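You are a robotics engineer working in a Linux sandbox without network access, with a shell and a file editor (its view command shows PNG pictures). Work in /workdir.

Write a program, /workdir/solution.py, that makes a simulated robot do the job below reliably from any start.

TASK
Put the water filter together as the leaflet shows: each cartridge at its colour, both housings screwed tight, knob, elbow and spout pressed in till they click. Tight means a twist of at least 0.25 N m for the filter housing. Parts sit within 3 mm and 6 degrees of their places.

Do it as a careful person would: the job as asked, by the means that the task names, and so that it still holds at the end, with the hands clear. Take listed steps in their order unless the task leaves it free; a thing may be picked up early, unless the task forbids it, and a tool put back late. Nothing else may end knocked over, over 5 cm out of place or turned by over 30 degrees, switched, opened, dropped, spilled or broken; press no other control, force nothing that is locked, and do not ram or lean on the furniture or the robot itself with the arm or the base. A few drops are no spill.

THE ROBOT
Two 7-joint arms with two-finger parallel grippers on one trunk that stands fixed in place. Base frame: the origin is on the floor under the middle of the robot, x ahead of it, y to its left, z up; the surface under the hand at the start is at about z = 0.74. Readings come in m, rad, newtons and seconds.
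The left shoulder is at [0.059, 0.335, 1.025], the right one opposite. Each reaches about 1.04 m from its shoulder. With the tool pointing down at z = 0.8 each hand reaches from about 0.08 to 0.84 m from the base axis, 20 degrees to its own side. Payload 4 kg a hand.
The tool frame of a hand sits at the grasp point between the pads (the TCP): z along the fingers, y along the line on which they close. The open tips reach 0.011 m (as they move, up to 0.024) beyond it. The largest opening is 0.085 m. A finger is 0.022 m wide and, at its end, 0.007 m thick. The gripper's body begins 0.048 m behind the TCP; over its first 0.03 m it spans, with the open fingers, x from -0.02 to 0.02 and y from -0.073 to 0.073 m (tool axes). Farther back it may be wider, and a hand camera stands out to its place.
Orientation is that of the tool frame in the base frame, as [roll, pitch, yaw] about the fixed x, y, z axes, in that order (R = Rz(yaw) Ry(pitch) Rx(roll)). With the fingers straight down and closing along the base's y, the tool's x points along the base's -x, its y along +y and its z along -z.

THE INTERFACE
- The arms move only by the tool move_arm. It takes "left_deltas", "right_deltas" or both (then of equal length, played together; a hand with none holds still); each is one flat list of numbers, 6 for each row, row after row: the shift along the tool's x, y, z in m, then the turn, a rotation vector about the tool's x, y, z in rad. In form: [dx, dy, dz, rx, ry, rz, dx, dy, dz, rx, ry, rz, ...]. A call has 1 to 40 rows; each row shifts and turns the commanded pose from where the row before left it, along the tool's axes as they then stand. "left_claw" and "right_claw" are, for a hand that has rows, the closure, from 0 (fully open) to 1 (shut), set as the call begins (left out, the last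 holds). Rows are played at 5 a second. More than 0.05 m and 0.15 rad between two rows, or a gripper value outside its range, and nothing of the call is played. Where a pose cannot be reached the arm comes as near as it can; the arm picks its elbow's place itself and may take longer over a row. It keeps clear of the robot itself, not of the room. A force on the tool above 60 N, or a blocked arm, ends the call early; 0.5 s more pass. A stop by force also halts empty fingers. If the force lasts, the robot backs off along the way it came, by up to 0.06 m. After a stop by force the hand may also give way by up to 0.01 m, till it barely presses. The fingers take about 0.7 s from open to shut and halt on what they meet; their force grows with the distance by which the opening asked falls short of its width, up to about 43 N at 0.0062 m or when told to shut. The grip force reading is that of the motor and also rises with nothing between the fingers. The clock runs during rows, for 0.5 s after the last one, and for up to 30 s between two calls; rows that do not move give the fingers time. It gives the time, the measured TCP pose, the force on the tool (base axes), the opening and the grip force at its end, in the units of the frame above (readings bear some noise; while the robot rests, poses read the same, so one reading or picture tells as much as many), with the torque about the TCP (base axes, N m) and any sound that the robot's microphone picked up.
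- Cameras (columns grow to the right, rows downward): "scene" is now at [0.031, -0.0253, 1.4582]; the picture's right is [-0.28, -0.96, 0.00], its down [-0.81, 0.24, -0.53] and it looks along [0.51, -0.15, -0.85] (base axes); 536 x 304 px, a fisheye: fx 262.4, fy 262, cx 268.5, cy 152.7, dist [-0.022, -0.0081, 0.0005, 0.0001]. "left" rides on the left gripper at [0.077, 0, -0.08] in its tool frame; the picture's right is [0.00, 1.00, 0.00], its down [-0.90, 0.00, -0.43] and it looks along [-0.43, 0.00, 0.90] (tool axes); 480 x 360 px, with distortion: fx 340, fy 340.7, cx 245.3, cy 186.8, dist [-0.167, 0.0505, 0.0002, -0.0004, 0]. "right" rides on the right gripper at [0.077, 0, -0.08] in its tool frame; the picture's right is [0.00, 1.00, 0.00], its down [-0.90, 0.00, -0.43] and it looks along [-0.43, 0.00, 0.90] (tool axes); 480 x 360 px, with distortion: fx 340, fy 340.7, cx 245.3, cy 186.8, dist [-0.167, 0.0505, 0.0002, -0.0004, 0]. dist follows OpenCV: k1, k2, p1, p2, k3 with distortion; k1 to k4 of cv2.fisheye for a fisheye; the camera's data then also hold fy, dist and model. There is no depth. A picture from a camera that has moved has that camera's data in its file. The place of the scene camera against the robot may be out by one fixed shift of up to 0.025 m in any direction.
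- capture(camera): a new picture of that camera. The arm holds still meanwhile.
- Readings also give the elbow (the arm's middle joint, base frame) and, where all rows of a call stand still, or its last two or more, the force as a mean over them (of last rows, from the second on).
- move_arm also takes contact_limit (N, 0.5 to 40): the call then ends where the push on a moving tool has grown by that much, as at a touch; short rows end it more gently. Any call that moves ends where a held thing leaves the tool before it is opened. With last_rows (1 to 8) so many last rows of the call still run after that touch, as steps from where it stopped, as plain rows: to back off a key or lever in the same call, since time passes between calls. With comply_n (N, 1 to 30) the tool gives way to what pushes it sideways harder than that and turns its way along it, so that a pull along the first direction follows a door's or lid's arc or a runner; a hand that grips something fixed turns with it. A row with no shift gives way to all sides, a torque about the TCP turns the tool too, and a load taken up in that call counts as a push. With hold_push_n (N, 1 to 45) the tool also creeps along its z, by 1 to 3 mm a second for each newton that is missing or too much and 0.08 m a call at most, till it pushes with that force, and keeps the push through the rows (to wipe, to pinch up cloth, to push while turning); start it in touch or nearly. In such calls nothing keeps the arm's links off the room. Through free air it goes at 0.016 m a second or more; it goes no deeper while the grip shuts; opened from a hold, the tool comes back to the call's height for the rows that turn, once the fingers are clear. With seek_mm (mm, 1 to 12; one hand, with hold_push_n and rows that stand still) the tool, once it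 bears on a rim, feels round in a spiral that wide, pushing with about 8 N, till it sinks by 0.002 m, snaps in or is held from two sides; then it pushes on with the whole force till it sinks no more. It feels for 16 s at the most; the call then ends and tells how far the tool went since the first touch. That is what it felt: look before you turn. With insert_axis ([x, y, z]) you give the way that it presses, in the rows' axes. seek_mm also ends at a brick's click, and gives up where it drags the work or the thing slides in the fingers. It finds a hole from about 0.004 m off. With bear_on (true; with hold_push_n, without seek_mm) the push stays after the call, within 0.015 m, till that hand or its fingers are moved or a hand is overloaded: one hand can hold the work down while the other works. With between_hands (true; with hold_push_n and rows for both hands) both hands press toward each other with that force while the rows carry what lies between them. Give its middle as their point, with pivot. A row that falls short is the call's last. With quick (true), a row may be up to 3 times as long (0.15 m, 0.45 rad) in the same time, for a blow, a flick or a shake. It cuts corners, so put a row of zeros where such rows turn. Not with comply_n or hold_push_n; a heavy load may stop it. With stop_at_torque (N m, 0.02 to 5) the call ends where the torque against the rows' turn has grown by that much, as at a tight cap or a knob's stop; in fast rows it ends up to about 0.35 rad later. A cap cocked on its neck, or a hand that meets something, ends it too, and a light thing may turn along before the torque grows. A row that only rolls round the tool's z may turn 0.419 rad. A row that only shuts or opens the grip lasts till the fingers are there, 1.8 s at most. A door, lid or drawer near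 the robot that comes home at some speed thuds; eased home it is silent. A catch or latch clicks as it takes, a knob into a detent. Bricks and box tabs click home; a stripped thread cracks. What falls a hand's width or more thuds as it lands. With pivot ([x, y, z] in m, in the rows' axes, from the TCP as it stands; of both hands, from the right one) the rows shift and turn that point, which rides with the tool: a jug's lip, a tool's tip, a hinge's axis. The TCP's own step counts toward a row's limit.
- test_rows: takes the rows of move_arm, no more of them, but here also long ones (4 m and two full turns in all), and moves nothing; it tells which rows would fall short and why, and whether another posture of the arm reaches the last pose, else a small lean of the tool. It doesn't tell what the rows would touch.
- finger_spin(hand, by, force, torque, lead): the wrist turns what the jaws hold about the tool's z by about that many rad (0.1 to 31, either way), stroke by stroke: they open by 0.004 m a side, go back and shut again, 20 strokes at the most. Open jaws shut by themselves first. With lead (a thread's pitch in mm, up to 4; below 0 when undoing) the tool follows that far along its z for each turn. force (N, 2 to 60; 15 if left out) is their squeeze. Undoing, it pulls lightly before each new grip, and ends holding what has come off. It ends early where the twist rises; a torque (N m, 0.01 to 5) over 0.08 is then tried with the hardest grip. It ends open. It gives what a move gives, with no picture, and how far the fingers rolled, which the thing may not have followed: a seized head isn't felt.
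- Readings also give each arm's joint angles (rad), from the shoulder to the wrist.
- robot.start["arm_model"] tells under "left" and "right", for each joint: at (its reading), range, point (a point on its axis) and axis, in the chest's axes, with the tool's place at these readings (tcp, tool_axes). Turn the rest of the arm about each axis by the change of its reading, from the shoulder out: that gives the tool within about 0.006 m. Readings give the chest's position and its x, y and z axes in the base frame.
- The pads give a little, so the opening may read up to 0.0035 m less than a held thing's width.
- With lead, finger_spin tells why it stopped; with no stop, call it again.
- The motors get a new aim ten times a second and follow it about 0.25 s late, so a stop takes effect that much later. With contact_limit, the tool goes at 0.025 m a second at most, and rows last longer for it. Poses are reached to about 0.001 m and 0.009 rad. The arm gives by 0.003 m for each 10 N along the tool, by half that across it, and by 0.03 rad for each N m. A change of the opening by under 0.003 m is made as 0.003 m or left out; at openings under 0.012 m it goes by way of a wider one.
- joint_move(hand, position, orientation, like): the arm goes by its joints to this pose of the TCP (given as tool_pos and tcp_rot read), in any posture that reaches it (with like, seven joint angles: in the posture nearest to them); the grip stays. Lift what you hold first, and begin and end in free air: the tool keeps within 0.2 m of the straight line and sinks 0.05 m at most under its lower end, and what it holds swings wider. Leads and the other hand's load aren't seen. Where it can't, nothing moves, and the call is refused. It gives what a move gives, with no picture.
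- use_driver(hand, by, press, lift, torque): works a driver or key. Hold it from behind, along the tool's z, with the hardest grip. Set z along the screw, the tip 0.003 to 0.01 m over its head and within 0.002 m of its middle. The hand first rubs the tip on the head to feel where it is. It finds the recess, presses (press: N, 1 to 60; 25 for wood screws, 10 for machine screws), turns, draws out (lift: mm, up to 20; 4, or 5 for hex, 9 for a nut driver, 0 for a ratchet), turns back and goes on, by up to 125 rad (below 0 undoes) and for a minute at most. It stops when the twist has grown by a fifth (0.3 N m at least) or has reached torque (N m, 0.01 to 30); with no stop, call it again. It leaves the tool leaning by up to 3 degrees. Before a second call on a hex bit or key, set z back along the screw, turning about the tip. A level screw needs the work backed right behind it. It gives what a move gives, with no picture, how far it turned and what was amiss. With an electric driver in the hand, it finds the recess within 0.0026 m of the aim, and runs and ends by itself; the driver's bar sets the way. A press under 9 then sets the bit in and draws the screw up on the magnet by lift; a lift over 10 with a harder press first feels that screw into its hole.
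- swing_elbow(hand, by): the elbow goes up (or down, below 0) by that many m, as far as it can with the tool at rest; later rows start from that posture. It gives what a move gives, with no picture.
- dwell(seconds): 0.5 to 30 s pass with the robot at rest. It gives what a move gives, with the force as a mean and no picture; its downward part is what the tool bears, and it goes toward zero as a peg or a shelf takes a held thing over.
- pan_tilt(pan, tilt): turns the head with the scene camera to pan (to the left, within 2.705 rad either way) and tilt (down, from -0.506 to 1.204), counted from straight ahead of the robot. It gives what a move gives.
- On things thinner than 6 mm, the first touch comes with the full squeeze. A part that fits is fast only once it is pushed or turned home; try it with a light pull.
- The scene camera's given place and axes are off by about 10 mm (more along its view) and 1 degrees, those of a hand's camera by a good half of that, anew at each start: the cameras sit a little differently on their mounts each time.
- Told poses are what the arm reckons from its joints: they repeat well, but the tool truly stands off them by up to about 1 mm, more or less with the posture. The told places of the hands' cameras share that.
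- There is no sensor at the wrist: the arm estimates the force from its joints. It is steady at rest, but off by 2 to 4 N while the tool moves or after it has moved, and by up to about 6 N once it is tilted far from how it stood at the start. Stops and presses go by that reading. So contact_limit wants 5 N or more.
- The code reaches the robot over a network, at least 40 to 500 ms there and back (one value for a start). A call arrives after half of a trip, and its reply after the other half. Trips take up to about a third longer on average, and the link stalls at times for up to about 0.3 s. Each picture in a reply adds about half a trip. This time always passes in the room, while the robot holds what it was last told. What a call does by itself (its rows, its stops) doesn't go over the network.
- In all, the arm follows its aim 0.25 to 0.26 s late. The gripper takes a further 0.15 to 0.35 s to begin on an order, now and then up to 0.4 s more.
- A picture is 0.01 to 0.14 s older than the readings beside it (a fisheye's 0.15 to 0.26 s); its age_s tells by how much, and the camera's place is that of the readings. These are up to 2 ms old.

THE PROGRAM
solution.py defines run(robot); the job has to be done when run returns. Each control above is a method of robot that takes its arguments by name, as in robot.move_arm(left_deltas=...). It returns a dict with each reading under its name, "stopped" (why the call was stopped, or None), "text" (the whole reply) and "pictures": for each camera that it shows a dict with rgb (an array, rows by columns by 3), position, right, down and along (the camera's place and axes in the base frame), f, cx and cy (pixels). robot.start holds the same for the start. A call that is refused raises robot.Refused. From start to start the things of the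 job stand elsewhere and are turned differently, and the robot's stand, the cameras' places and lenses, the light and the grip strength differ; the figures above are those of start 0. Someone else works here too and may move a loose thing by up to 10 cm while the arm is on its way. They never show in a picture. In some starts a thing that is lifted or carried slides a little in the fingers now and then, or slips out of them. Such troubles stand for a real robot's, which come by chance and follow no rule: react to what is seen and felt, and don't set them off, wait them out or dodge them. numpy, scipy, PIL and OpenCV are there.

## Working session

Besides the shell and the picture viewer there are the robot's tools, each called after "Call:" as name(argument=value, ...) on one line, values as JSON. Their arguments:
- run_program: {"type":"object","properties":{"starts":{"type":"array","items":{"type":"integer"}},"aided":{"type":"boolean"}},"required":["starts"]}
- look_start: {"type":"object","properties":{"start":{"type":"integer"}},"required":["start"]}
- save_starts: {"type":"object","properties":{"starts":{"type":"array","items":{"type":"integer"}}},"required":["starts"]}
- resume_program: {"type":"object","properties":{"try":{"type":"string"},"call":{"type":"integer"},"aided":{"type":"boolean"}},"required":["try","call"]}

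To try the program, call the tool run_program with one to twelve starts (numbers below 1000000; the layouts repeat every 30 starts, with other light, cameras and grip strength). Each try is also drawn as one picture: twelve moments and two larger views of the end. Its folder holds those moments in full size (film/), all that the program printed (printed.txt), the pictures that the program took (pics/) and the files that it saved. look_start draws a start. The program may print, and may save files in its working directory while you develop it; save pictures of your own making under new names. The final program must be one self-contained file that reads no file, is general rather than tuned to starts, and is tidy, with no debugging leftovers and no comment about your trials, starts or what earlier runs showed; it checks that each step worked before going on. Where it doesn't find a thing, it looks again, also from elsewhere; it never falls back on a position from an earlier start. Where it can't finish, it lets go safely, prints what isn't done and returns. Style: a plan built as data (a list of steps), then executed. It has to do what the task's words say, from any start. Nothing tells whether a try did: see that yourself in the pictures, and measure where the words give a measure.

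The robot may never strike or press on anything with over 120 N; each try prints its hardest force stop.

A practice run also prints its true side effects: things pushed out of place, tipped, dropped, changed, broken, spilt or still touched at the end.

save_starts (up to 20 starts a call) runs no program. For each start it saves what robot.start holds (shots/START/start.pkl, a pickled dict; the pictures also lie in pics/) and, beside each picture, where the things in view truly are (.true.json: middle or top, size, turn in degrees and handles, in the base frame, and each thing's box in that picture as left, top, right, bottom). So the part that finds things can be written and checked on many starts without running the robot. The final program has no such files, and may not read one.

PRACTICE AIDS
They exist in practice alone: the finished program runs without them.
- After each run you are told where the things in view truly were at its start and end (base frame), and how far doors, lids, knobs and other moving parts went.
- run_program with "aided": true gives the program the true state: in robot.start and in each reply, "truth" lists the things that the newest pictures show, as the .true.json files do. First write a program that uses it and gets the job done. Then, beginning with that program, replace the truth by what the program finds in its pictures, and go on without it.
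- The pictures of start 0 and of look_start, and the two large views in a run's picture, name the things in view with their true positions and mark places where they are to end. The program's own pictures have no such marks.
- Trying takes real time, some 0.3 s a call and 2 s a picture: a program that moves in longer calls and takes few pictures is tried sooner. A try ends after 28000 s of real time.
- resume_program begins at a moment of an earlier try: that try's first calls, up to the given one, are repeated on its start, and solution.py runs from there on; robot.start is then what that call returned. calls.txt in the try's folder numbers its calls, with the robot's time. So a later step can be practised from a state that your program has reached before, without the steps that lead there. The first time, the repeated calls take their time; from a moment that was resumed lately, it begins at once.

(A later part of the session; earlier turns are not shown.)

```bash
cd /workdir; cat src/50_view.py src/55_search.py src/57_scene.py
```

```text
# ---------------------------------------------------------------- pictures

# A weighting of red, green and blue that is higher on each colour than on what lies around it.
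EDGE_CUES = {BLUE: (-1.0, 0.0, 1.0), ORANGE: (1.0, 0.0, -1.0), RED: (1.0, -1.0, 0.0), WOOD: (1.0, 0.0, -1.0),
             DARK: (-0.33, -0.34, -0.33), BLACK: (-0.33, -0.34, -0.33), WHITE: (0.33, 0.34, 0.33),
             MAT: (-1.0, 0.2, 0.3)}
NO_CONTRAST = {BLUE: (), ORANGE: (WOOD, RED), RED: (ORANGE,), WOOD: (ORANGE, RED), DARK: (BLACK, PLEATS, STEEL),
               BLACK: (DARK, PLEATS, STEEL), WHITE: (TABLE, STEEL), MAT: (DARK, BLACK, BLUE, PLEATS, STEEL)}


def sample(image, pixels):
    """The image's values at pixels (n, m, 2), interpolated."""
    return cv2.remap(image, pixels.astype(np.float32), None, cv2.INTER_LINEAR, borderMode=cv2.BORDER_REPLICATE)


class Camera:
    """A lens, and the error of its mount as far as it has been measured."""

    def __init__(self, picture):
        self.focal = np.array([picture["f"], picture["fy"]])
        self.centre = np.array([picture["cx"], picture["cy"]])
        self.dist, self.fisheye = np.array(picture["dist"], float), picture["model"] == "fisheye"
        self.shape = picture["rgb"].shape[:2]
        self.correction = np.eye(4)

    def project(self, p):
        """Pixels of points in the camera's frame; those out of its field land far outside."""
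        z = np.maximum(p[..., 2], 1e-4)
        x, y = p[..., 0] / z, p[..., 1] / z
        r2 = x * x + y * y
        if self.fisheye:
            r = np.sqrt(r2) + 1e-9
            t = np.arctan(r)
            gain = t * np.polyval(np.r_[self.dist[::-1], 1.0], t * t) / r
            x, y = x * gain, y * gain
        else:
            k1, k2, p1, p2, k3 = self.dist
            r2 = np.minimum(r2, 1.6)
            gain = 1 + r2 * (k1 + r2 * (k2 + r2 * k3))
            x, y = (x * gain + 2 * p1 * x * y + p2 * (r2 + 2 * x * x),
                    y * gain + 2 * p2 * x * y + p1 * (r2 + 2 * y * y))
        pixels = np.stack([x, y], axis=-1) * self.focal + self.centre
        return np.where(p[..., 2:] > 0.01, np.clip(pixels, -2000, 2000), -2000.0)

    def rays(self, pixels):
        K = np.array([[self.focal[0], 0, self.centre[0]], [0, self.focal[1], self.centre[1]], [0, 0, 1]])
        undistort = cv2.fisheye.undistortPoints if self.fisheye else cv2.undistortPoints
        flat = undistort(np.asarray(pixels, float).reshape(-1, 1, 2), K, self.dist)[:, 0]
        return unit(np.c_[flat, np.ones(len(flat))])

    def inside(self, pixels, border=0):
        return np.all((pixels >= border) & (pixels <= np.array(self.shape[::-1]) - 1 - border), axis=-1)


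class View:
    """One picture, with the place that it was taken from and the hands that may hide part of it."""

    def __init__(self, camera, picture, tool=None, hands=()):
        self.camera, self.tool, self.hands = camera, tool, list(hands)
        axes = np.column_stack([picture["right"], picture["down"], picture["along"]])
        self.told = pose(Rotation.from_matrix(axes).as_matrix(), picture["position"])
        self.rgb = cv2.GaussianBlur(picture["rgb"].astype(np.float32), (0, 0), 0.6)

    @cached_property
    def maps(self):
        """For each colour, how many pixels deep in it each pixel lies; under BORDER, minus the way to a border."""
        grey = self.rgb.mean(axis=2)
        plain = np.ptp(self.rgb, axis=2) < 0.3 * grey + 5
        rgb = self.rgb / self.rgb[plain & (grey >= np.percentile(grey[plain], 70))].mean(axis=0)
        light = rgb.mean(axis=2)
        r, g, b = np.moveaxis(rgb / (3 * light[..., None] + 0.1), 2, 0)
        plain = (r - b < 0.09) & (b - r < 0.07)
        span = int(np.clip(0.03 * self.camera.focal[0] / (self.eye[2] - TABLE_HEIGHT), 15, 60)) | 1
        around = cv2.medianBlur(np.clip(160 * light[::4, ::4], 1, 255).astype(np.uint8), span) / 160
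        contrast = light / cv2.resize(around, light.shape[::-1])
        grain = cv2.blur(np.abs(light - cv2.blur(light, (5, 5))), (7, 7)) / (light + 0.1)
        mottled = plain & ((grain > 1.2 * np.median(grain) + 0.008) | (np.abs(contrast - 1) > 0.12))
        smooth = np.clip(200 * np.sqrt(cv2.GaussianBlur(rgb, (0, 0), 0.8)), 0, 255).astype(np.uint8)
        masks = {BLUE: (b - r > 0.09) & (b - g > 0.05), ORANGE: (r - b > 0.22) & (g - b > 0.07),
                 RED: (r - g > 0.13) & (g - b < 0.085), CLOTH: (g - r > 0.13) & (b - g < 0.05),
                 WOOD: (r - b > 0.055) & (r - b < 0.24), TABLE: np.abs(r - b) < 0.055,
                 DARK: plain & (contrast < 0.83) & (light < 0.6), WHITE: plain & (contrast > 1.12) & (light > 0.7),
                 BLACK: plain & (light < 0.93 * cv2.morphologyEx(light, cv2.MORPH_CLOSE, np.ones((7, 7)))),
                 PLEATS: mottled, STEEL: mottled, BORDER: cv2.Canny(smooth, 10, 22, L2gradient=True) > 0}
        maps = np.zeros((BORDER + 1,) + light.shape, np.int8)
        for colour, mask in masks.items():
            within, without = (cv2.distanceTransform(m.astype(np.uint8), cv2.DIST_L2, 3) for m in (mask, ~mask))
            maps[colour] = np.clip(np.rint(within - without), -127, 127)
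        return maps

    def shows(self, point):
        """Whether a point lies in the picture and is not hidden by a hand."""
        pixel = self.project(point)
        return bool(self.camera.inside(pixel, 8)) and not self.fingers[int(pixel[1]), int(pixel[0])]

    @cached_property
    def fingers(self):
        return self.cover(self.hands)

    def cover(self, solids):
        """The pixels that these solids take up."""
        mask, things = np.zeros(self.camera.shape, np.uint8), Solids(solids)
        a = np.arange(12) * np.pi / 6
        drum = np.array([(np.cos(t), np.sin(t), z) for t in a for z in (-1, 0, 1)])
        crate = np.array(list(product((-1, -0.5, 0, 0.5, 1), repeat=3)))
        for T, half, box, colour in zip(things.T, things.half, things.box, things.colour):
            pixels = self.project(apply(T, (crate if box else drum) * (half + 0.001)))
            pixels = pixels[self.camera.inside(pixels, -300)]
            if len(pixels) > 2 and colour != GLASS:
                cv2.fillConvexPoly(mask, cv2.convexHull(np.rint(pixels).astype(np.int32)), 1)
        return mask > 0

    @property
    def pose(self):
        return self.told @ self.camera.correction

    @property
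    def eye(self):
        return self.pose[:3, 3]

    def project(self, points):
        return self.camera.project((points - self.eye) @ self.pose[:3, :3])

    def rays(self, pixels):
        return self.camera.rays(pixels) @ self.pose[:3, :3].T

    def edges(self, shape, T, others):
        """The visible colour borders of a shape at T: points (own frame), pixels, outward normals, solids."""
        eye = self.eye
        pixel = np.linalg.norm(T[:3, 3] - eye) / self.camera.focal[0]
        own, tangents, solid = shape.outline(place(inverse(T), eye), max(4 * pixel, 0.0015))
        keep = self.camera.inside(self.project(apply(T, own)), 4)
        own, tangents, solid = own[keep], tangents[keep] @ T[:3, :3].T, solid[keep]
        if not len(own):
            return own, own[:, :2], own[:, :2], solid
        points, colour = apply(T, own), shape.colour[solid]
        middle = points.mean(axis=0)
        around = Solids(others + self.hands).along(eye, 1.5 * middle - 0.5 * eye, np.ptp(points, axis=0).max())
        world = Solids(shape.at(T) + around)
        rays, depth = unit(points - eye), np.linalg.norm(points - eye, axis=1)
        side = np.cross(tangents, rays)
        keep = (world.cast(eye, rays, 0.0003)[0] > depth) & (np.linalg.norm(side, axis=1) > 0.25)
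        side = unit(side)
        plus, minus = (world.cast(eye, unit(rays + s * side / self.camera.focal[0]))[1] for s in (1.3, -1.3))
        keep &= ((plus == colour) != (minus == colour)) | (colour == GLASS)
        beyond = np.where(plus == colour, minus, plus)
        keep &= np.array([b not in NO_CONTRAST.get(c, ()) for c, b in zip(colour, beyond)])
        pixels = self.project(points)
        outward = self.project(points + 1e-4 * side * np.where(plus == colour, -1, 1)[:, None]) - pixels
        normals = unit(self.project(points + 1e-4 * tangents) - pixels) @ np.array([[0, 1], [-1, 0]])
        normals *= np.sign(np.sum(normals * outward, axis=1))[:, None]
        return own[keep], pixels[keep], normals[keep], solid[keep]

    def nearest_steps(self, pixels, normals, colours, reach):
        """For each edge point, how far along its normal the picture steps in colour, and how strongly."""
        offsets = np.arange(-reach - 1.5, reach + 1.51, 0.5)
        line = pixels[:, None] + offsets[:, None] * normals[:, None]
        along = normals[:, None, ::-1] * [1, -1]
        profile = sum(sample(self.rgb, line + s * along) for s in (-1, 0, 1)) / 3
        fall = profile[:, :-4] - profile[:, 4:]
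        cues = np.array([EDGE_CUES.get(c, (0, 0, 0)) for c in colours], float)
        signed = np.einsum("nmc,nc->nm", fall, cues)
        strength = np.where(cues.any(axis=1)[:, None], signed, np.linalg.norm(fall, axis=2) / 1.7)
        before, here, after, offsets = strength[:, :-2], strength[:, 1:-1], strength[:, 2:], offsets[3:-3]
        peaks = np.where((here >= before) & (here > after), np.maximum(here, 0), 0)
        best = np.argmax(np.sqrt(peaks) * np.exp(-0.5 * (offsets / reach) ** 2), axis=1)
        a, b, c, peak = (v[np.arange(len(best)), best] for v in (before, here, after, peaks))
        return offsets[best] + np.clip(0.25 * (a - c) / np.minimum(a - 2 * b + c, -1e-6), -0.25, 0.25), peak


class Match:
    """A shape's edges in one view, each paired with the colour step that lies nearest in the picture."""

    def __init__(self, view, shape, T, others, reach):
        self.view = view
        self.points, pixels, self.normals, self.solid = view.edges(shape, T, others)
        self.colours = shape.colour[self.solid]
        self.offsets = strength = np.zeros(0)
        if len(pixels):
            self.offsets, strength = view.nearest_steps(pixels, self.normals, self.colours, reach)
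        self.targets = pixels + self.offsets[:, None] * self.normals
        self.sure = np.clip((strength - 3.0) / 9.0, 0.0, 1.0)
        self.trust = np.where(np.isin(self.colours, (GLASS, PLEATS, STEEL)), 0.4, 1.0)
        self.weights = self.sure * self.trust * min(1.0, 6.0 / np.sqrt(len(pixels) + 1))

    def residuals(self, T, camera_pose=None):
        camera_pose = self.view.pose if camera_pose is None else camera_pose
        pixels = self.view.camera.project(apply(inverse(camera_pose) @ T, self.points))
        return np.sum((pixels - self.targets) * self.normals, axis=1)


def least_squares(residuals, weights, x, spread, tolerance, rounds=4):
    """Robust fit of the numbers x, which are expected within spread of zero; tolerance in pixels."""
    x, spread = np.array(x, float), np.asarray(spread, float)
    r = residuals(x)
    J = np.column_stack([(residuals(x + 1e-5 * e) - r) / 1e-5 for e in np.eye(len(x))])
    start = x.copy()
    for _ in range(rounds):
        now = r + J @ (x - start)
        w = weights / (1 + (now / tolerance) ** 2) ** 2 / 0.5 ** 2
        x -= np.linalg.solve(J.T @ (J * w[:, None]) + np.diag(spread ** -2.0), J.T @ (w * now) + x / spread ** 2)
    return x


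# ---------------------------------------------------------------- finding things in pictures

class Evidence:
    """Some views, without the parts of them that the hands and known things take up."""

    def __init__(self, views, known):
        self.views = views
        self.covered = [view.fingers | view.cover(known) if known else view.fingers for view in views]

    def probe(self, centres, points_from, colours, radii, slack, unseen=0.25):
        """How well the points round each centre have their colours, from 0 to 1, in the views that show them."""
        total = count = None
        for view, covered in zip(self.views, self.covered):
            rows = np.flatnonzero(view.camera.inside(view.project(centres), -60 if unseen < 0.4 else -2000))
            points = points_from(view, rows)
            if total is None:
                total, count = (np.full((len(centres), points.shape[1]), v) for v in (unseen, 1.0))
            pixels = view.project(points)
            x, y = np.moveaxis(np.clip(np.rint(pixels), 0, np.array(covered.shape[::-1]) - 1).astype(int), -1, 0)
            scale = view.camera.focal[0] / np.linalg.norm(centres[rows] - view.eye, axis=1)[:, None]
            lack = (0.8 * radii * scale - view.maps[colours, y, x]) / ((0.6 * radii + slack) * scale + 1)
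            shown = view.camera.inside(pixels) & ~covered[y, x]
            total[rows] += shown * np.clip(1 - lack, 0, 1)
            count[rows] += shown
        return total / count

    def agreement(self, kind, T, slack, borders=True):
        """How well each pose of a thing agrees with the pictures, from 0 to 1."""
        centres, colours = place(T, kind.heart), kind.probes[:, 4].astype(int)
        fits = self.probe(centres, lambda view, rows: apply(T[rows], kind.probes[:, :3]), colours, kind.probes[:, 3],
                          slack, 0.45 if kind.flat else 0.25)
        score = np.mean([fits[:, colours == c].mean(axis=1) for c in set(colours)], axis=0)
        if not (borders and kind.drawn):
            return score
        back = inverse(T)
        sharp = self.probe(centres, lambda view, rows: apply(T[rows], kind.shape.contour(place(back[rows], view.eye))),
                           BORDER, 0.0, slack / 2)
        return np.sqrt(score * sharp.mean(axis=1))


def distinct(points, score, gap, most):
    """The numbers of the best scored points that keep a gap between them."""
    order, out = np.argsort(-score)[:3000], []
    while len(order) and len(out) < most:
        out.append(order[0])
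        order = order[np.linalg.norm(points[order] - points[order[0]], axis=1) > gap]
    return np.array(out)


def guesses(kind, evidence, low, high, chance, count=4000):
    """Poses that put some part of a thing where the pictures show its colour."""
    colour = next(c for c in (BLUE, RED, ORANGE, CLOTH, WHITE, DARK, STEEL) if c in kind.probes[:, 4])
    probes = kind.probes[kind.probes[:, 4] == colour]
    spots = chance.uniform(low, high, (int(np.clip(np.prod(high - low) / 0.008 ** 3, 20000, 100000)), 3))
    fit = evidence.probe(spots, lambda view, rows: spots[rows, None], colour, probes[:, 3].mean(), 0.004)[:, 0]
    best = distinct(spots, fit, 0.006, 200)
    odds = np.exp(10 * fit[best])
    spots = spots[chance.choice(best, count, p=odds / odds.sum())]
    lean = np.zeros(count) if kind.flat else chance.choice([0, 1, 1, 1, *chance.uniform(0, 2, 4)], count)
    R = about(2, chance.uniform(-np.pi, np.pi, count)) @ about(0, lean * np.pi / 2)
    R = R @ about(2, chance.uniform(-np.pi, np.pi, count))
    return pose(R, spots - (R @ probes[chance.integers(len(probes), size=count), :3, None])[..., 0])


def clearance(kind, T, ground):
    """How far a thing hovers over the ground at each pose; below zero where it sinks in."""
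    return (ground.distance(apply(T, kind.bearing[:, :3]), 0.035) - kind.bearing[:, 3]).min(axis=-1)


def search(kind, evidence, T, ground, chance, most=5, slack=0.0015):
    """Breeds guessed poses into the few that agree best with the pictures and rest on the ground."""
    size = np.linalg.norm(kind.probes[:, :3] - kind.heart, axis=1).max() + 0.005

    def rated(T, loose):
        score = evidence.agreement(kind, T, loose)
        return score if kind.flat else score - 15 * np.maximum(np.abs(clearance(kind, T, ground)) - loose, 0)

    if kind.flat:
        T[:, 2, 3] = TABLE_HEIGHT
    T = T[np.argsort(-evidence.agreement(kind, T, 0.008, False))[:1500]]
    score = rated(T, 0.008)
    for step, keep in zip(np.geomspace(0.008, 0.0008, 18), np.geomspace(80, most, 18).astype(int)):
        marks = np.c_[place(T, kind.heart), 0.015 * T[:, :3, 2], (0 if kind.round else 0.015) * T[:, :3, 0]]
        T = np.repeat(T[distinct(marks, score, 0.01, keep)][:, None], 200 // keep + 3, axis=1)
        change = chance.normal(size=T.shape[:2] + (6,)) * step * chance.uniform(0.2, 1.2, T.shape[:2] + (1,))
        change *= (chance.random(change.shape) < 0.6) * ([1, 1, 0, 0, 0, 1] if kind.flat else 1)
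        change[:, -1, 3:] *= 1 if kind.flat else 2 * size / step
        change[:, 0] = 0
        R = rotation(change[..., 3:] / size) @ T[..., :3, :3]
        T = pose(R, place(T, kind.heart) + change[..., :3] - R @ kind.heart)
        score = rated(T.reshape(-1, 4, 4), max(step, slack)).reshape(T.shape[:2])
        T, score = T[np.arange(len(T)), score.argmax(axis=1)], score.max(axis=1)
    order = np.argsort(-score)
    return T[order], score[order]


ADRIFT, RESTING = (0.004, 0.004, 0.004, 0.15, 0.15, 0.15), (0.004, 0.004, 0.0002, 0.002, 0.002, 0.15)


class Fit:
    """A pose fitted to the edges in some views; spread tells how far it may shift and turn about the axes."""

    def __init__(self, kind, T, views, others, spread, reaches=(5, 4, 3, 2, 2), axes=None):
        self.T, self.share, self.found = T, 0.0, 0.0
        pivot = pose(axes, place(T, kind.middle))
        rest, x = inverse(pivot) @ T, np.zeros(6)

        def residuals(x):
            moved = nudged(pivot, x) @ rest
            return np.concatenate([match.residuals(moved) for match in matches])

        for reach in reaches:
            matches = [Match(view, kind.shape, nudged(pivot, x) @ rest, others, reach) for view in views]
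            if sum(len(match.sure) for match in matches) < 8:
                return
            x = least_squares(residuals, np.concatenate([match.weights for match in matches]), x, spread, reach / 2)
        hits = np.concatenate([match.sure for match in matches]) * (np.abs(residuals(x)) < 1.2)
        trust = np.concatenate([match.trust for match in matches])
        self.T, self.share, self.found = nudged(pivot, x) @ rest, hits @ trust / trust.sum(), hits.sum()


def calibrate(views, base, board, reaches):
    """Fits the cameras' mounts, the base and the board to the edges of these two and of the finger pads."""
    cameras = list({id(view.camera): view.camera for view in views}.values())
    x = np.r_[np.zeros(7), np.ravel([difference(np.eye(4), camera.correction) for camera in cameras])]
    spread = np.r_[0.02, 0.02, 0.005, 0.05, 0.02, 0.02, 0.05, np.tile([0.006] * 3 + [0.01] * 3, len(cameras))]

    def poses(x):
        mounts = {id(camera): nudged(np.eye(4), step) for camera, step in zip(cameras, x[7:].reshape(-1, 6))}
        return nudged(base, [*x[:3], 0, 0, x[3]]), nudged(board, [*x[4:6], x[2], 0, 0, x[6]]), mounts

    def residuals(x):
        *things, mounts = poses(x)
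        return np.concatenate([match.residuals(match.view.tool if k == 2 else things[k],
                                               match.view.told @ mounts[id(match.view.camera)]) for k, match in matches])

    for reach in reaches:
        at_base, at_board, _ = poses(x)
        matches = [(0, Match(view, BASE.shape, at_base, BOARD.shape.at(at_board), reach)) for view in views]
        matches += [(1, Match(view, BOARD.shape, at_board, BASE.shape.at(at_base), reach)) for view in views]
        x = least_squares(residuals, np.concatenate([match.weights for _, match in matches]), x, spread, reach / 2)
        for camera in cameras:
            camera.correction = poses(x)[2][id(camera)]
    found = np.concatenate([match.sure for _, match in matches]) * (np.abs(residuals(x)) < 1.0)
    return *poses(x)[:2], found.mean()


# ---------------------------------------------------------------- what is known of the scene

class Body:
    """One thing, with its pose once it has been found."""

    def __init__(self, kind):
        self.kind, self.T, self.seated = kind, None, False

    @property
    def middle(self):
        return place(self.T, self.kind.middle)

    def solids(self):
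        return [] if self.T is None else self.kind.shape.at(self.T)


def best_views(views, point, most=6):
    return sorted((view for view in views if view.shows(point)), key=lambda view: np.linalg.norm(view.eye - point))[:most]


class Scene:
    """The things on the table, and how they are found in views."""

    def __init__(self, chance):
        self.chance = chance
        self.base, self.board, self.leaflet, self.tray = map(Body, (BASE, BOARD, LEAFLET, TRAY))
        self.parts = [Body(kind) for kind in (RESIN, HOUSING, HOUSING, SEAL, SEAL, KNOB, ELBOW, SPOUT, PLEATED,
                                              CENTRER, CENTRER)]

    def solids(self, *without):
        table = block((250, -1500, -200), (1500, 1500, 0), TABLE, 0, pose(p=self.board.T[2, 3] * UP))
        bodies = [self.base, self.board, self.leaflet, self.tray] + self.parts
        return table + [item for body in bodies if body not in without for item in body.solids()]

    def find_station(self, views):
        """Finds the base and the board under it, and with them the errors of the cameras' mounts."""
        evidence = Evidence(views, [])
        guess = guesses(BASE, evidence, mm(300, -550, 780), mm(1000, 550, 800), self.chance)
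        for T in search(BASE, evidence, guess, None, self.chance, slack=0.008)[0][:3]:
            for view in views:
                view.camera.correction = np.eye(4)
            base, board, share = calibrate(views, T, T, (16, 14, 12, 10, 8, 6, 4, 3, 2, 2))
            if share > 0.6:
                self.base.T, self.board.T = base, board
                return True
        return False

    def find_leaflet(self, views):
        """Looks for the leaflet's print behind the board."""
        guess = nudged(self.board.T @ pose(p=mm(0, 160, 0)), self.chance.normal(size=(5000, 6)) * mm(40, 25, 0, 0, 0, 60))
        T, score = search(LEAFLET, Evidence(views, self.board.solids()), guess, None, self.chance)
        self.leaflet.T, self.leaflet.score = T[0], score[0]
        return score[0] > 0.3

    def find_tray(self, views):
        evidence = Evidence(views, self.board.solids() + self.leaflet.solids())
        middle = self.board.T[:3, 3]
        guess = guesses(TRAY, evidence, middle + mm(-400, -700, 20), middle + mm(400, 700, 80), self.chance)
        T, score = search(TRAY, evidence, guess, None, self.chance)
        fits = [Fit(TRAY, t, views, self.solids(self.tray), (0.02, 0.02, 1e-4, 1e-4, 1e-4, 0.2), (14, 10, 7, 5, 3, 2))
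                for t in T[:3]]
        self.tray.T, self.tray.score = max(fits, key=lambda fit: fit.found).T, score[0]

    def standing(self, kind, low, high, ground):
        """Upright poses of a part all over a region, and in the stands if it has a stem."""
        x, y = np.meshgrid(*(np.arange(a, b, 0.006) for a, b in zip(low[:2], high[:2])))
        spots, eye = np.c_[x.ravel(), y.ravel(), np.full(x.size, TABLE_HEIGHT)], (low + high) / 2 + 30 * UP
        if kind.stem:
            spots = np.repeat(apply(self.board.T, mm(*((*xy, 14) for xy in STANDS))), 300, axis=0)
        else:
            spots = eye + unit(spots - eye) * ground.cast(eye, unit(spots - eye))[0].clip(0, 31)[:, None]
        return pose(about(2, self.chance.uniform(-np.pi, np.pi, len(spots))), spots)

    def fit(self, part, T, views):
        """Fits a part freely, and then, if it seems to stand upright, standing on what is under it."""
        kind, others = part.kind, self.solids(part, self.tray)
        fit = Fit(kind, T, views, others, ADRIFT)
        if kind.stem or abs(fit.T[2, 2]) < 0.97:
            return fit
        R = frame(np.sign(fit.T[2, 2]) * UP, fit.T[:3, 0])
        T = pose(R, place(fit.T, kind.middle) - R @ kind.middle + 0.006 * UP)
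        ground = Solids(others)
        for _ in range(3):
            T = shifted(T, -clearance(kind, T, ground) * UP)
        level = Fit(kind, T, views, others, RESTING, (3, 2, 2))
        return level if level.share > 0.85 * fit.share else fit

    def find(self, part, views, near=None):
        """Searches the views for a part, on and round the board or near a point; tells whether it was found."""
        kind = part.kind
        corners = apply(self.board.T, mm(*oblong(450, 330, 0))) if near is None else near + mm((130,) * 3, (-130,) * 3)
        low, high = np.r_[corners.min(axis=0)[:2], TABLE_HEIGHT], np.r_[corners.max(axis=0)[:2], TABLE_HEIGHT + 0.11]
        known = [body for body in self.parts + [self.leaflet] if body is not part]
        evidence = Evidence(views, self.base.solids()[1:] + [item for body in known for item in body.solids()])
        ground = Solids(self.solids(part, self.tray))
        guess = np.r_[guesses(kind, evidence, low, high, self.chance), self.standing(kind, low, high, ground)]
        found, score = search(kind, evidence, guess, ground, self.chance)
        best, rating = None, 0.0
        for T in found[score > score[0] - 0.12]:
            showing = best_views(views, place(T, kind.heart))
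            turned = nudged(T, (0, 0, 0, np.pi, 0, 0), kind.middle if kind is not HOUSING else kind.heart)
            for fit in (self.fit(part, t, showing) for t in ([T, turned] if kind.round else [T])):
                amiss = max(abs(clearance(kind, fit.T, ground)) - 0.003, 0)
                merit = fit.share * evidence.agreement(kind, fit.T[None], 0.002)[0] - 30 * amiss
                if merit > rating:
                    best, rating = fit, merit
        part.rating = rating
        if rating > 0.2:
            part.T = best.T
            if kind in (SEAL, CENTRER, KNOB) and part.T[2, 2] < 0:
                part.T = nudged(part.T, (0, 0, 0, np.pi, 0, 0), kind.middle)
        return rating > 0.2
```

```bash
cd /workdir; cat dev/ds.py dev/mock.py dev/load.py dev/t2.py dev/cal0.py
```

```text
import os, pickle, time
START=int(os.getcwd().split('start')[-1])
LOG=open('log.txt','w')
def log(*a): print(*a,file=LOG,flush=True)
class Spy:
    def __init__(s,r): s.r=r; s.start=r.start; s.Refused=r.Refused
    def __getattr__(s,n):
        def f(**k):
            try: r=getattr(s.r,n)(**k)
            except s.r.Refused as e: log(n,'REFUSED',e); raise
            if n!='capture': log(n,k.get('hand',''),r['t'],r['stopped'],r.get(k.get('hand','')+'_joint angles'),np.round(k.get('like',0),2))
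            return r
        return f
def viewpoint(hand,target,eye,obstacles):
    span=np.linalg.norm(eye-target)
    shifts=np.array([(0,0,0),(-.05,0,0),(-.1,0,0),(0,.05,0),(0,-.05,0),(0,0,.04),(-.06,0,.04),(.05,0,0),(-.15,0,.04)])
    eyes=eye+shifts; rolls=about(2,np.arange(16)*np.pi/8)
    T=(pose(frame(target-eyes)[:,None]@rolls,eyes[:,None])@inverse(hand.mount)).reshape(-1,1,4,4)
    cost,q=hand.rate(T,hand.balls(),obstacles,0.01)
    cost+=np.repeat(np.linalg.norm(shifts,axis=1)*5,16)
    k=cost.argmin(); log('view',np.round(target,2),np.round(eye,2),cost[k],shifts[k//16])
    return hand.arm.solve(T[k,0],q[k]) if np.isfinite(cost[k]) else None
def run(robot):
    robot=Spy(robot); rd=dict(robot.start); H=[Hand(robot,s,rd) for s in('left','right')]; chance=np.random.default_rng(0)
    slab=block((200,-900,0),(1300,900,1012),TABLE)+TRUNK
    shots=[]
    def shot(h,tag):
        r=robot.capture(camera=h.side); shots.append(dict(side=h.side,tag=tag,pic=r['pictures'][h.side],truth=r.get('truth'),readings={k:v for k,v in rd.items() if k not in('pictures','truth','text')}))
    def other(h): return H[1-H.index(h)]
    def go(h,q,obs):
        if q is None: log('NO POSE'); return False
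        t=time.process_time(); way=h.route(q,obs,chance); log('route',len(way),round(time.process_time()-t,2))
        for x in way: h.swing(x)
        return True
    def look(h,target,eye,world,tag):
        obs=Solids(world+other(h).solids())
        if go(h,viewpoint(h,np.array(target),np.array(eye),obs),obs): shot(h,tag)
    for h in H:
        if h.T[2,3]<1.06: h.slide(shifted(h.T,(1.07-h.T[2,3])*UP))
        shot(h,'start')
    l=START%30
    by={1:-.06,2:-.11,3:-.06,4:-.06,5:-.06,6:.09,7:.04,9:-.01,10:-.06,11:-.01,12:.09,13:-.06,14:-.01,15:-.01,16:.09,17:-.01,18:-.01,19:-.01,20:-.11,21:-.01,22:.04,24:-.06,25:-.11,26:-.01,29:-.01}
    S=pose(about(2,np.pi/2),[.639,by[l],.74]) if l in by else pose(about(2,-np.pi/2),[.661,.01,.74] if l in(0,28) else [.711,-.04,.74])
    for h in H:
        o=h.outward
        look(h,(.68,o*.05,.75),(.48,o*.18,1.17),slab,'wide')
        look(h,(.74,o*.28,.75),(.60,o*.18,1.15),slab,'wide')
        look(h,(.52,o*.30,.75),(.52,o*.44,1.17),slab,'wide')
    world=block((200,-900,0),(1300,900,905),TABLE)+TRUNK
    for k in range(6): world+=block((-255,135+k*15,0),(255,360,45*(k+1)),WHITE,T=S)
    for h in H:
        o=h.outward; sx=np.sign(S[1,0])*o; b=S[:3,3]
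        look(h,place(S,mm(sx*230,-130,10)),place(S,mm(sx*230,-130,10))+[-.1,o*.08,.32],world,'side')
        look(h,place(S,mm(sx*230,80,10)),place(S,mm(sx*230,80,10))+[.04,-o*.1,.32],world,'side')
        look(h,b+[0,o*.03,.05],b+[0,-o*.08,.27],world,'close')
        look(h,b+[0,o*.03,.05],b+[-.08,o*.08,.27],world,'close')
        look(h,b+[0,o*.03,.05],b+[.03,o*.15,.26],world,'close')
        look(h,(.6,o*.3,.75),(.38,o*.5,1.2),world,'park')
    if START%30 in (0,3):
        L,R=H; obs=Solids(slab+R.solids())
        for yaw in (0,np.pi/2,np.pi):
            T=pose(frame(-UP,[np.cos(yaw),np.sin(yaw),0]),[.5,.2,1.06]); q=L.arm.sketch(T,0.45)[0]
            go(L,L.arm.solve(T,q),Solids(slab+R.solids()))
            if yaw==0: L.jaws(.04); look(R,(.5,.2,1.19),(.5,-.1,1.22),slab,'hand')
            else: shot(R,'hand')
    pickle.dump(dict(start={k:v for k,v in robot.start.items()},shots=shots,S=S),open('shots.pkl','wb'))
"""Kinematic stand-in for the robot, to dry-run programs."""
import pickle, numpy as np, sys, os
from scipy.spatial.transform import Rotation
class Mock:
    class Refused(Exception): pass
    def __init__(s,g,start):
        s.g=g; s.start=pickle.load(open(f'/workdir/shots/{start%30}/start.pkl','rb')); st=s.start
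        ch=g['pose'](np.transpose(st['chest axes']),st['chest position'])
        s.arm={h:g['Arm'](st['arm_model'][h],ch) for h in('left','right')}
        s.q={h:np.array(st[h+'_joint angles']) for h in s.arm}; s.w={h:.0852 for h in s.arm}; s.t=0; s.calls=0
        s.mount={h:g['inverse'](g['tool_pose'](st,h))@g['View'](None,st['pictures'][h]).told for h in s.arm}
    def reply(s,**k):
        s.calls+=1
        r=dict(t=round(s.t,1),stopped=None,text='',pictures={})
        for h in s.arm:
            T=s.arm[h].forward(s.q[h])[0]
            r.update({h+'_tool_pos':T[:3,3].tolist(),h+'_tcp_rot':Rotation.from_matrix(T[:3,:3]).as_euler('xyz').tolist(),h+'_joint angles':np.round(s.q[h],4).tolist(),h+'_gripper_width':s.w[h],h+'_wrist_force':[0,0,0],h+'_ft_torque':[0,0,0],h+'_gripper_force':0})
        r.update(k); return r
    def joint_move(s,hand,position,orientation,like):
        s.t+=1+np.abs(np.array(like)-s.q[hand]).max()/.37; s.q[hand]=np.array(like); return s.reply()
    def move_arm(s,**k):
        for h in s.arm:
            if h+'_claw' in k: s.w[h]=s.close(h,.0852*(1-k[h+'_claw'])); s.t+=1.5
            if h+'_deltas' in k:
                T=s.arm[h].forward(s.q[h])[0]; rows=np.reshape(k[h+'_deltas'],(-1,6)); s.t+=.8+.2*len(rows)
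                assert len(rows)<=40
                for r in rows:
                    assert np.linalg.norm(r[:3])<=.05 and np.linalg.norm(r[3:])<=.15
                    T=s.g['nudged'](T,r); q=s.arm[h].solve(T,s.q[h])
                    if q is None: print('MOCK: row out of reach',h); break
                    s.q[h]=q
        return s.reply()
    def close(s,h,w): return w
    def capture(s,camera):
        C=s.arm[camera].forward(s.q[camera])[0]@s.mount[camera]
        return dict(pictures={camera:dict(s.start['pictures'][camera],position=C[:3,3],right=C[:3,0],down=C[:3,1],along=C[:3,2])},stopped=None,text='')
if __name__=='__main__':
    for st in map(int,sys.argv[1:]):
        os.makedirs(f'/tmp/dry_start{st}',exist_ok=True); os.chdir(f'/tmp/dry_start{st}')
        g={}; exec(compile(open('/workdir/solution.py').read(),'/workdir/solution.py','exec'),g)
        m=Mock(g,st); g['run'](m); print(st,'t',round(m.t),'calls',m.calls)
import glob, pickle, numpy as np, cv2, sys
sys.path.insert(0,'/workdir/tools')
from mont import mont
def load(g, upto=99):
    for f in sorted(glob.glob('/workdir/src/*.py')):
        if int(f.split('/')[-1][:2])<=upto: exec(compile(open(f).read(),f,'exec'),g)
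def overlay(view, matches, scale=2, rgb=None):
    im=cv2.resize(np.clip(view.rgb if rgb is None else rgb,0,255).astype(np.uint8)[...,::-1],None,fx=scale,fy=scale,interpolation=cv2.INTER_CUBIC)
    for m in matches:
        for t,o,n,s in zip(m.targets,m.offsets,m.normals,m.sure):
            p=(t-o*n+0.5)*scale-0.5
            cv2.circle(im,tuple(np.round(p*8).astype(int)),8,(0,255,0) if abs(o)<1 and s>0.3 else (0,0,255),-1,cv2.LINE_AA,3)
    return im
from cal0 import *
import time
MID={'swan neck spout':mm(21.5,0,63),'valve knob':mm(0,0,10),'inlet elbow':mm(-8,0,22)}
def check(K,P,tr):
    mid=MID.get(K.name,K.middle)
    t=min([t for t in tr if t['name']==K.name],key=lambda t:np.linalg.norm(t['centre']-place(P,mid)))
    e=(place(P,mid)-t['centre'])*1000; tilt=np.degrees(angle_between(P[:3,2],UP))-t['tilt']
    yaw=0 if K.round else np.degrees(wrapped(np.arctan2(P[1,0],P[0,0])-np.radians(t['yaw'])))
    return e,tilt,yaw
def one(k):
    d,cams,V,tr=getviews(k,('wide','side','close')); sc=Scene(np.random.default_rng(0)); t0=time.process_time()
    W=[v for v in V if v.tag=='wide']; assert sc.find_station(W); sc.find_leaflet(W); o=f"{k}"; out=[]
    t=[t for t in tr if 'leaflet' in t['name']][0]; R=pose(about(2,np.radians(t['yaw'])),[*t['centre'][:2],.74])@pose(p=[0,-.0992,0]); o+=f" leaf {sc.leaflet.score:.2f} {np.round(difference(R,sc.leaflet.T)[[0,1,5]]*1000)}"
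    sc.base.T,sc.board.T,sh=calibrate(V,sc.base.T,sc.board.T,(4,3,2,2)); sc.find_tray(V)
    t=[t for t in tr if 'tray' in t['name']][0]; R=pose(about(2,np.radians(t['yaw']+90)),[*t['centre'][:2],.74]); e=difference(R,sc.tray.T)*1000; e[5]=wrapped(e[5]/500)*500; o+=f" tray {sc.tray.score:.2f} {np.round(e[[0,1,5]])} "
    bad=''
    for p in sc.parts:
        ok=sc.find(p,V); o+=f" {p.rating*100:.0f}"
        if not ok: bad+=f'\n     {p.kind.name} NOT FOUND'; continue
        e,tilt,yaw=check(p.kind,p.T,tr); out.append((p.kind.name,e,tilt,yaw,p.rating))
        if np.linalg.norm(e)>3 or abs(tilt)>6 or abs(yaw)>8: bad+=f'\n     {p.kind.name} {np.round(e,1)} {tilt:.0f} {yaw:.0f}'
    pickle.dump(dict(B=sc.base.T,D=sc.board.T,L=sc.leaflet.T,Y=sc.tray.T,parts=[(p.kind.name,p.T) for p in sc.parts if p.T is not None],out=out,cor={h:c.correction for h,c in cams.items()}),open(f'/workdir/data/fit{k}.pkl','wb'))
    return o+f" t {time.process_time()-t0:.0f}"+bad
if __name__=='__main__':
    for o in Pool(2).imap(one,list(map(int,sys.argv[1:])) or range(30)): print(o,flush=True)
# truth-initialised calibration, for statistics only
from load import *
load(globals(),60)
from multiprocessing import Pool
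def getviews(k,tags=('wide','side','close','park')):
    d=pickle.load(open(f'/workdir/data/{k}.pkl','rb')); cams={}; V=[]
    for s in d['shots']:
        if s['tag'] not in tags: continue
        h=s['side']; cams.setdefault(h,Camera(s['pic'])); T=tool_pose(s['readings'],h); w=s['readings'][h+'_gripper_width']
        v=View(cams[h],s['pic'],T,Solids(pads(w)+hand_body(w)).at(T)); v.tag=s['tag']; v.side=h; v.w=w; V.append(v)
    truth={}
    for s in d['shots']:
        for t in s['truth'] or []: truth[(t['name'],tuple(np.round(t['centre'],2)))]=t
    tr=[]
    for t in truth.values():
        if not any(t['name']==u['name'] and np.linalg.norm(np.subtract(t['centre'],u['centre']))<.01 for u in tr): tr.append(t)
    return d,cams,V,tr
def one(k):
    d,cams,V,tr=getviews(k); S=d['S']; sh=Solids(BASE.shape.items+BOARD.shape.items); out={}
    for h,cam in cams.items():
        x=np.zeros(10); vs=[v for v in V if v.side==h]
        for reach in (16,14,12,10,8,6,4,3,2,2):
            cam.correction=nudged(np.eye(4),x[:6]); So=lambda x:nudged(S,[*x[6:9],0,0,x[9]])
            ms=[Match(v,sh,So(x),[],reach) for v in vs]
            res=lambda x:np.concatenate([m.residuals(So(x),nudged(m.view.told,x[:6])) for m in ms])
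            W=np.concatenate([m.weights for m in ms])
            x=least_squares(res,W,x,[.006]*3+[.01]*3+[.001]*3+[.002],reach*.5)
        out[h]=x; r=res(x); print(k,h,np.round(x*1000,1),round(np.sum(W*(np.abs(r)<.8))/W.sum(),2),flush=True)
    return out
if __name__=='__main__':
    pickle.dump(Pool(2).map(one,range(30)),open('/workdir/dev/cal0.pkl','wb'))
```

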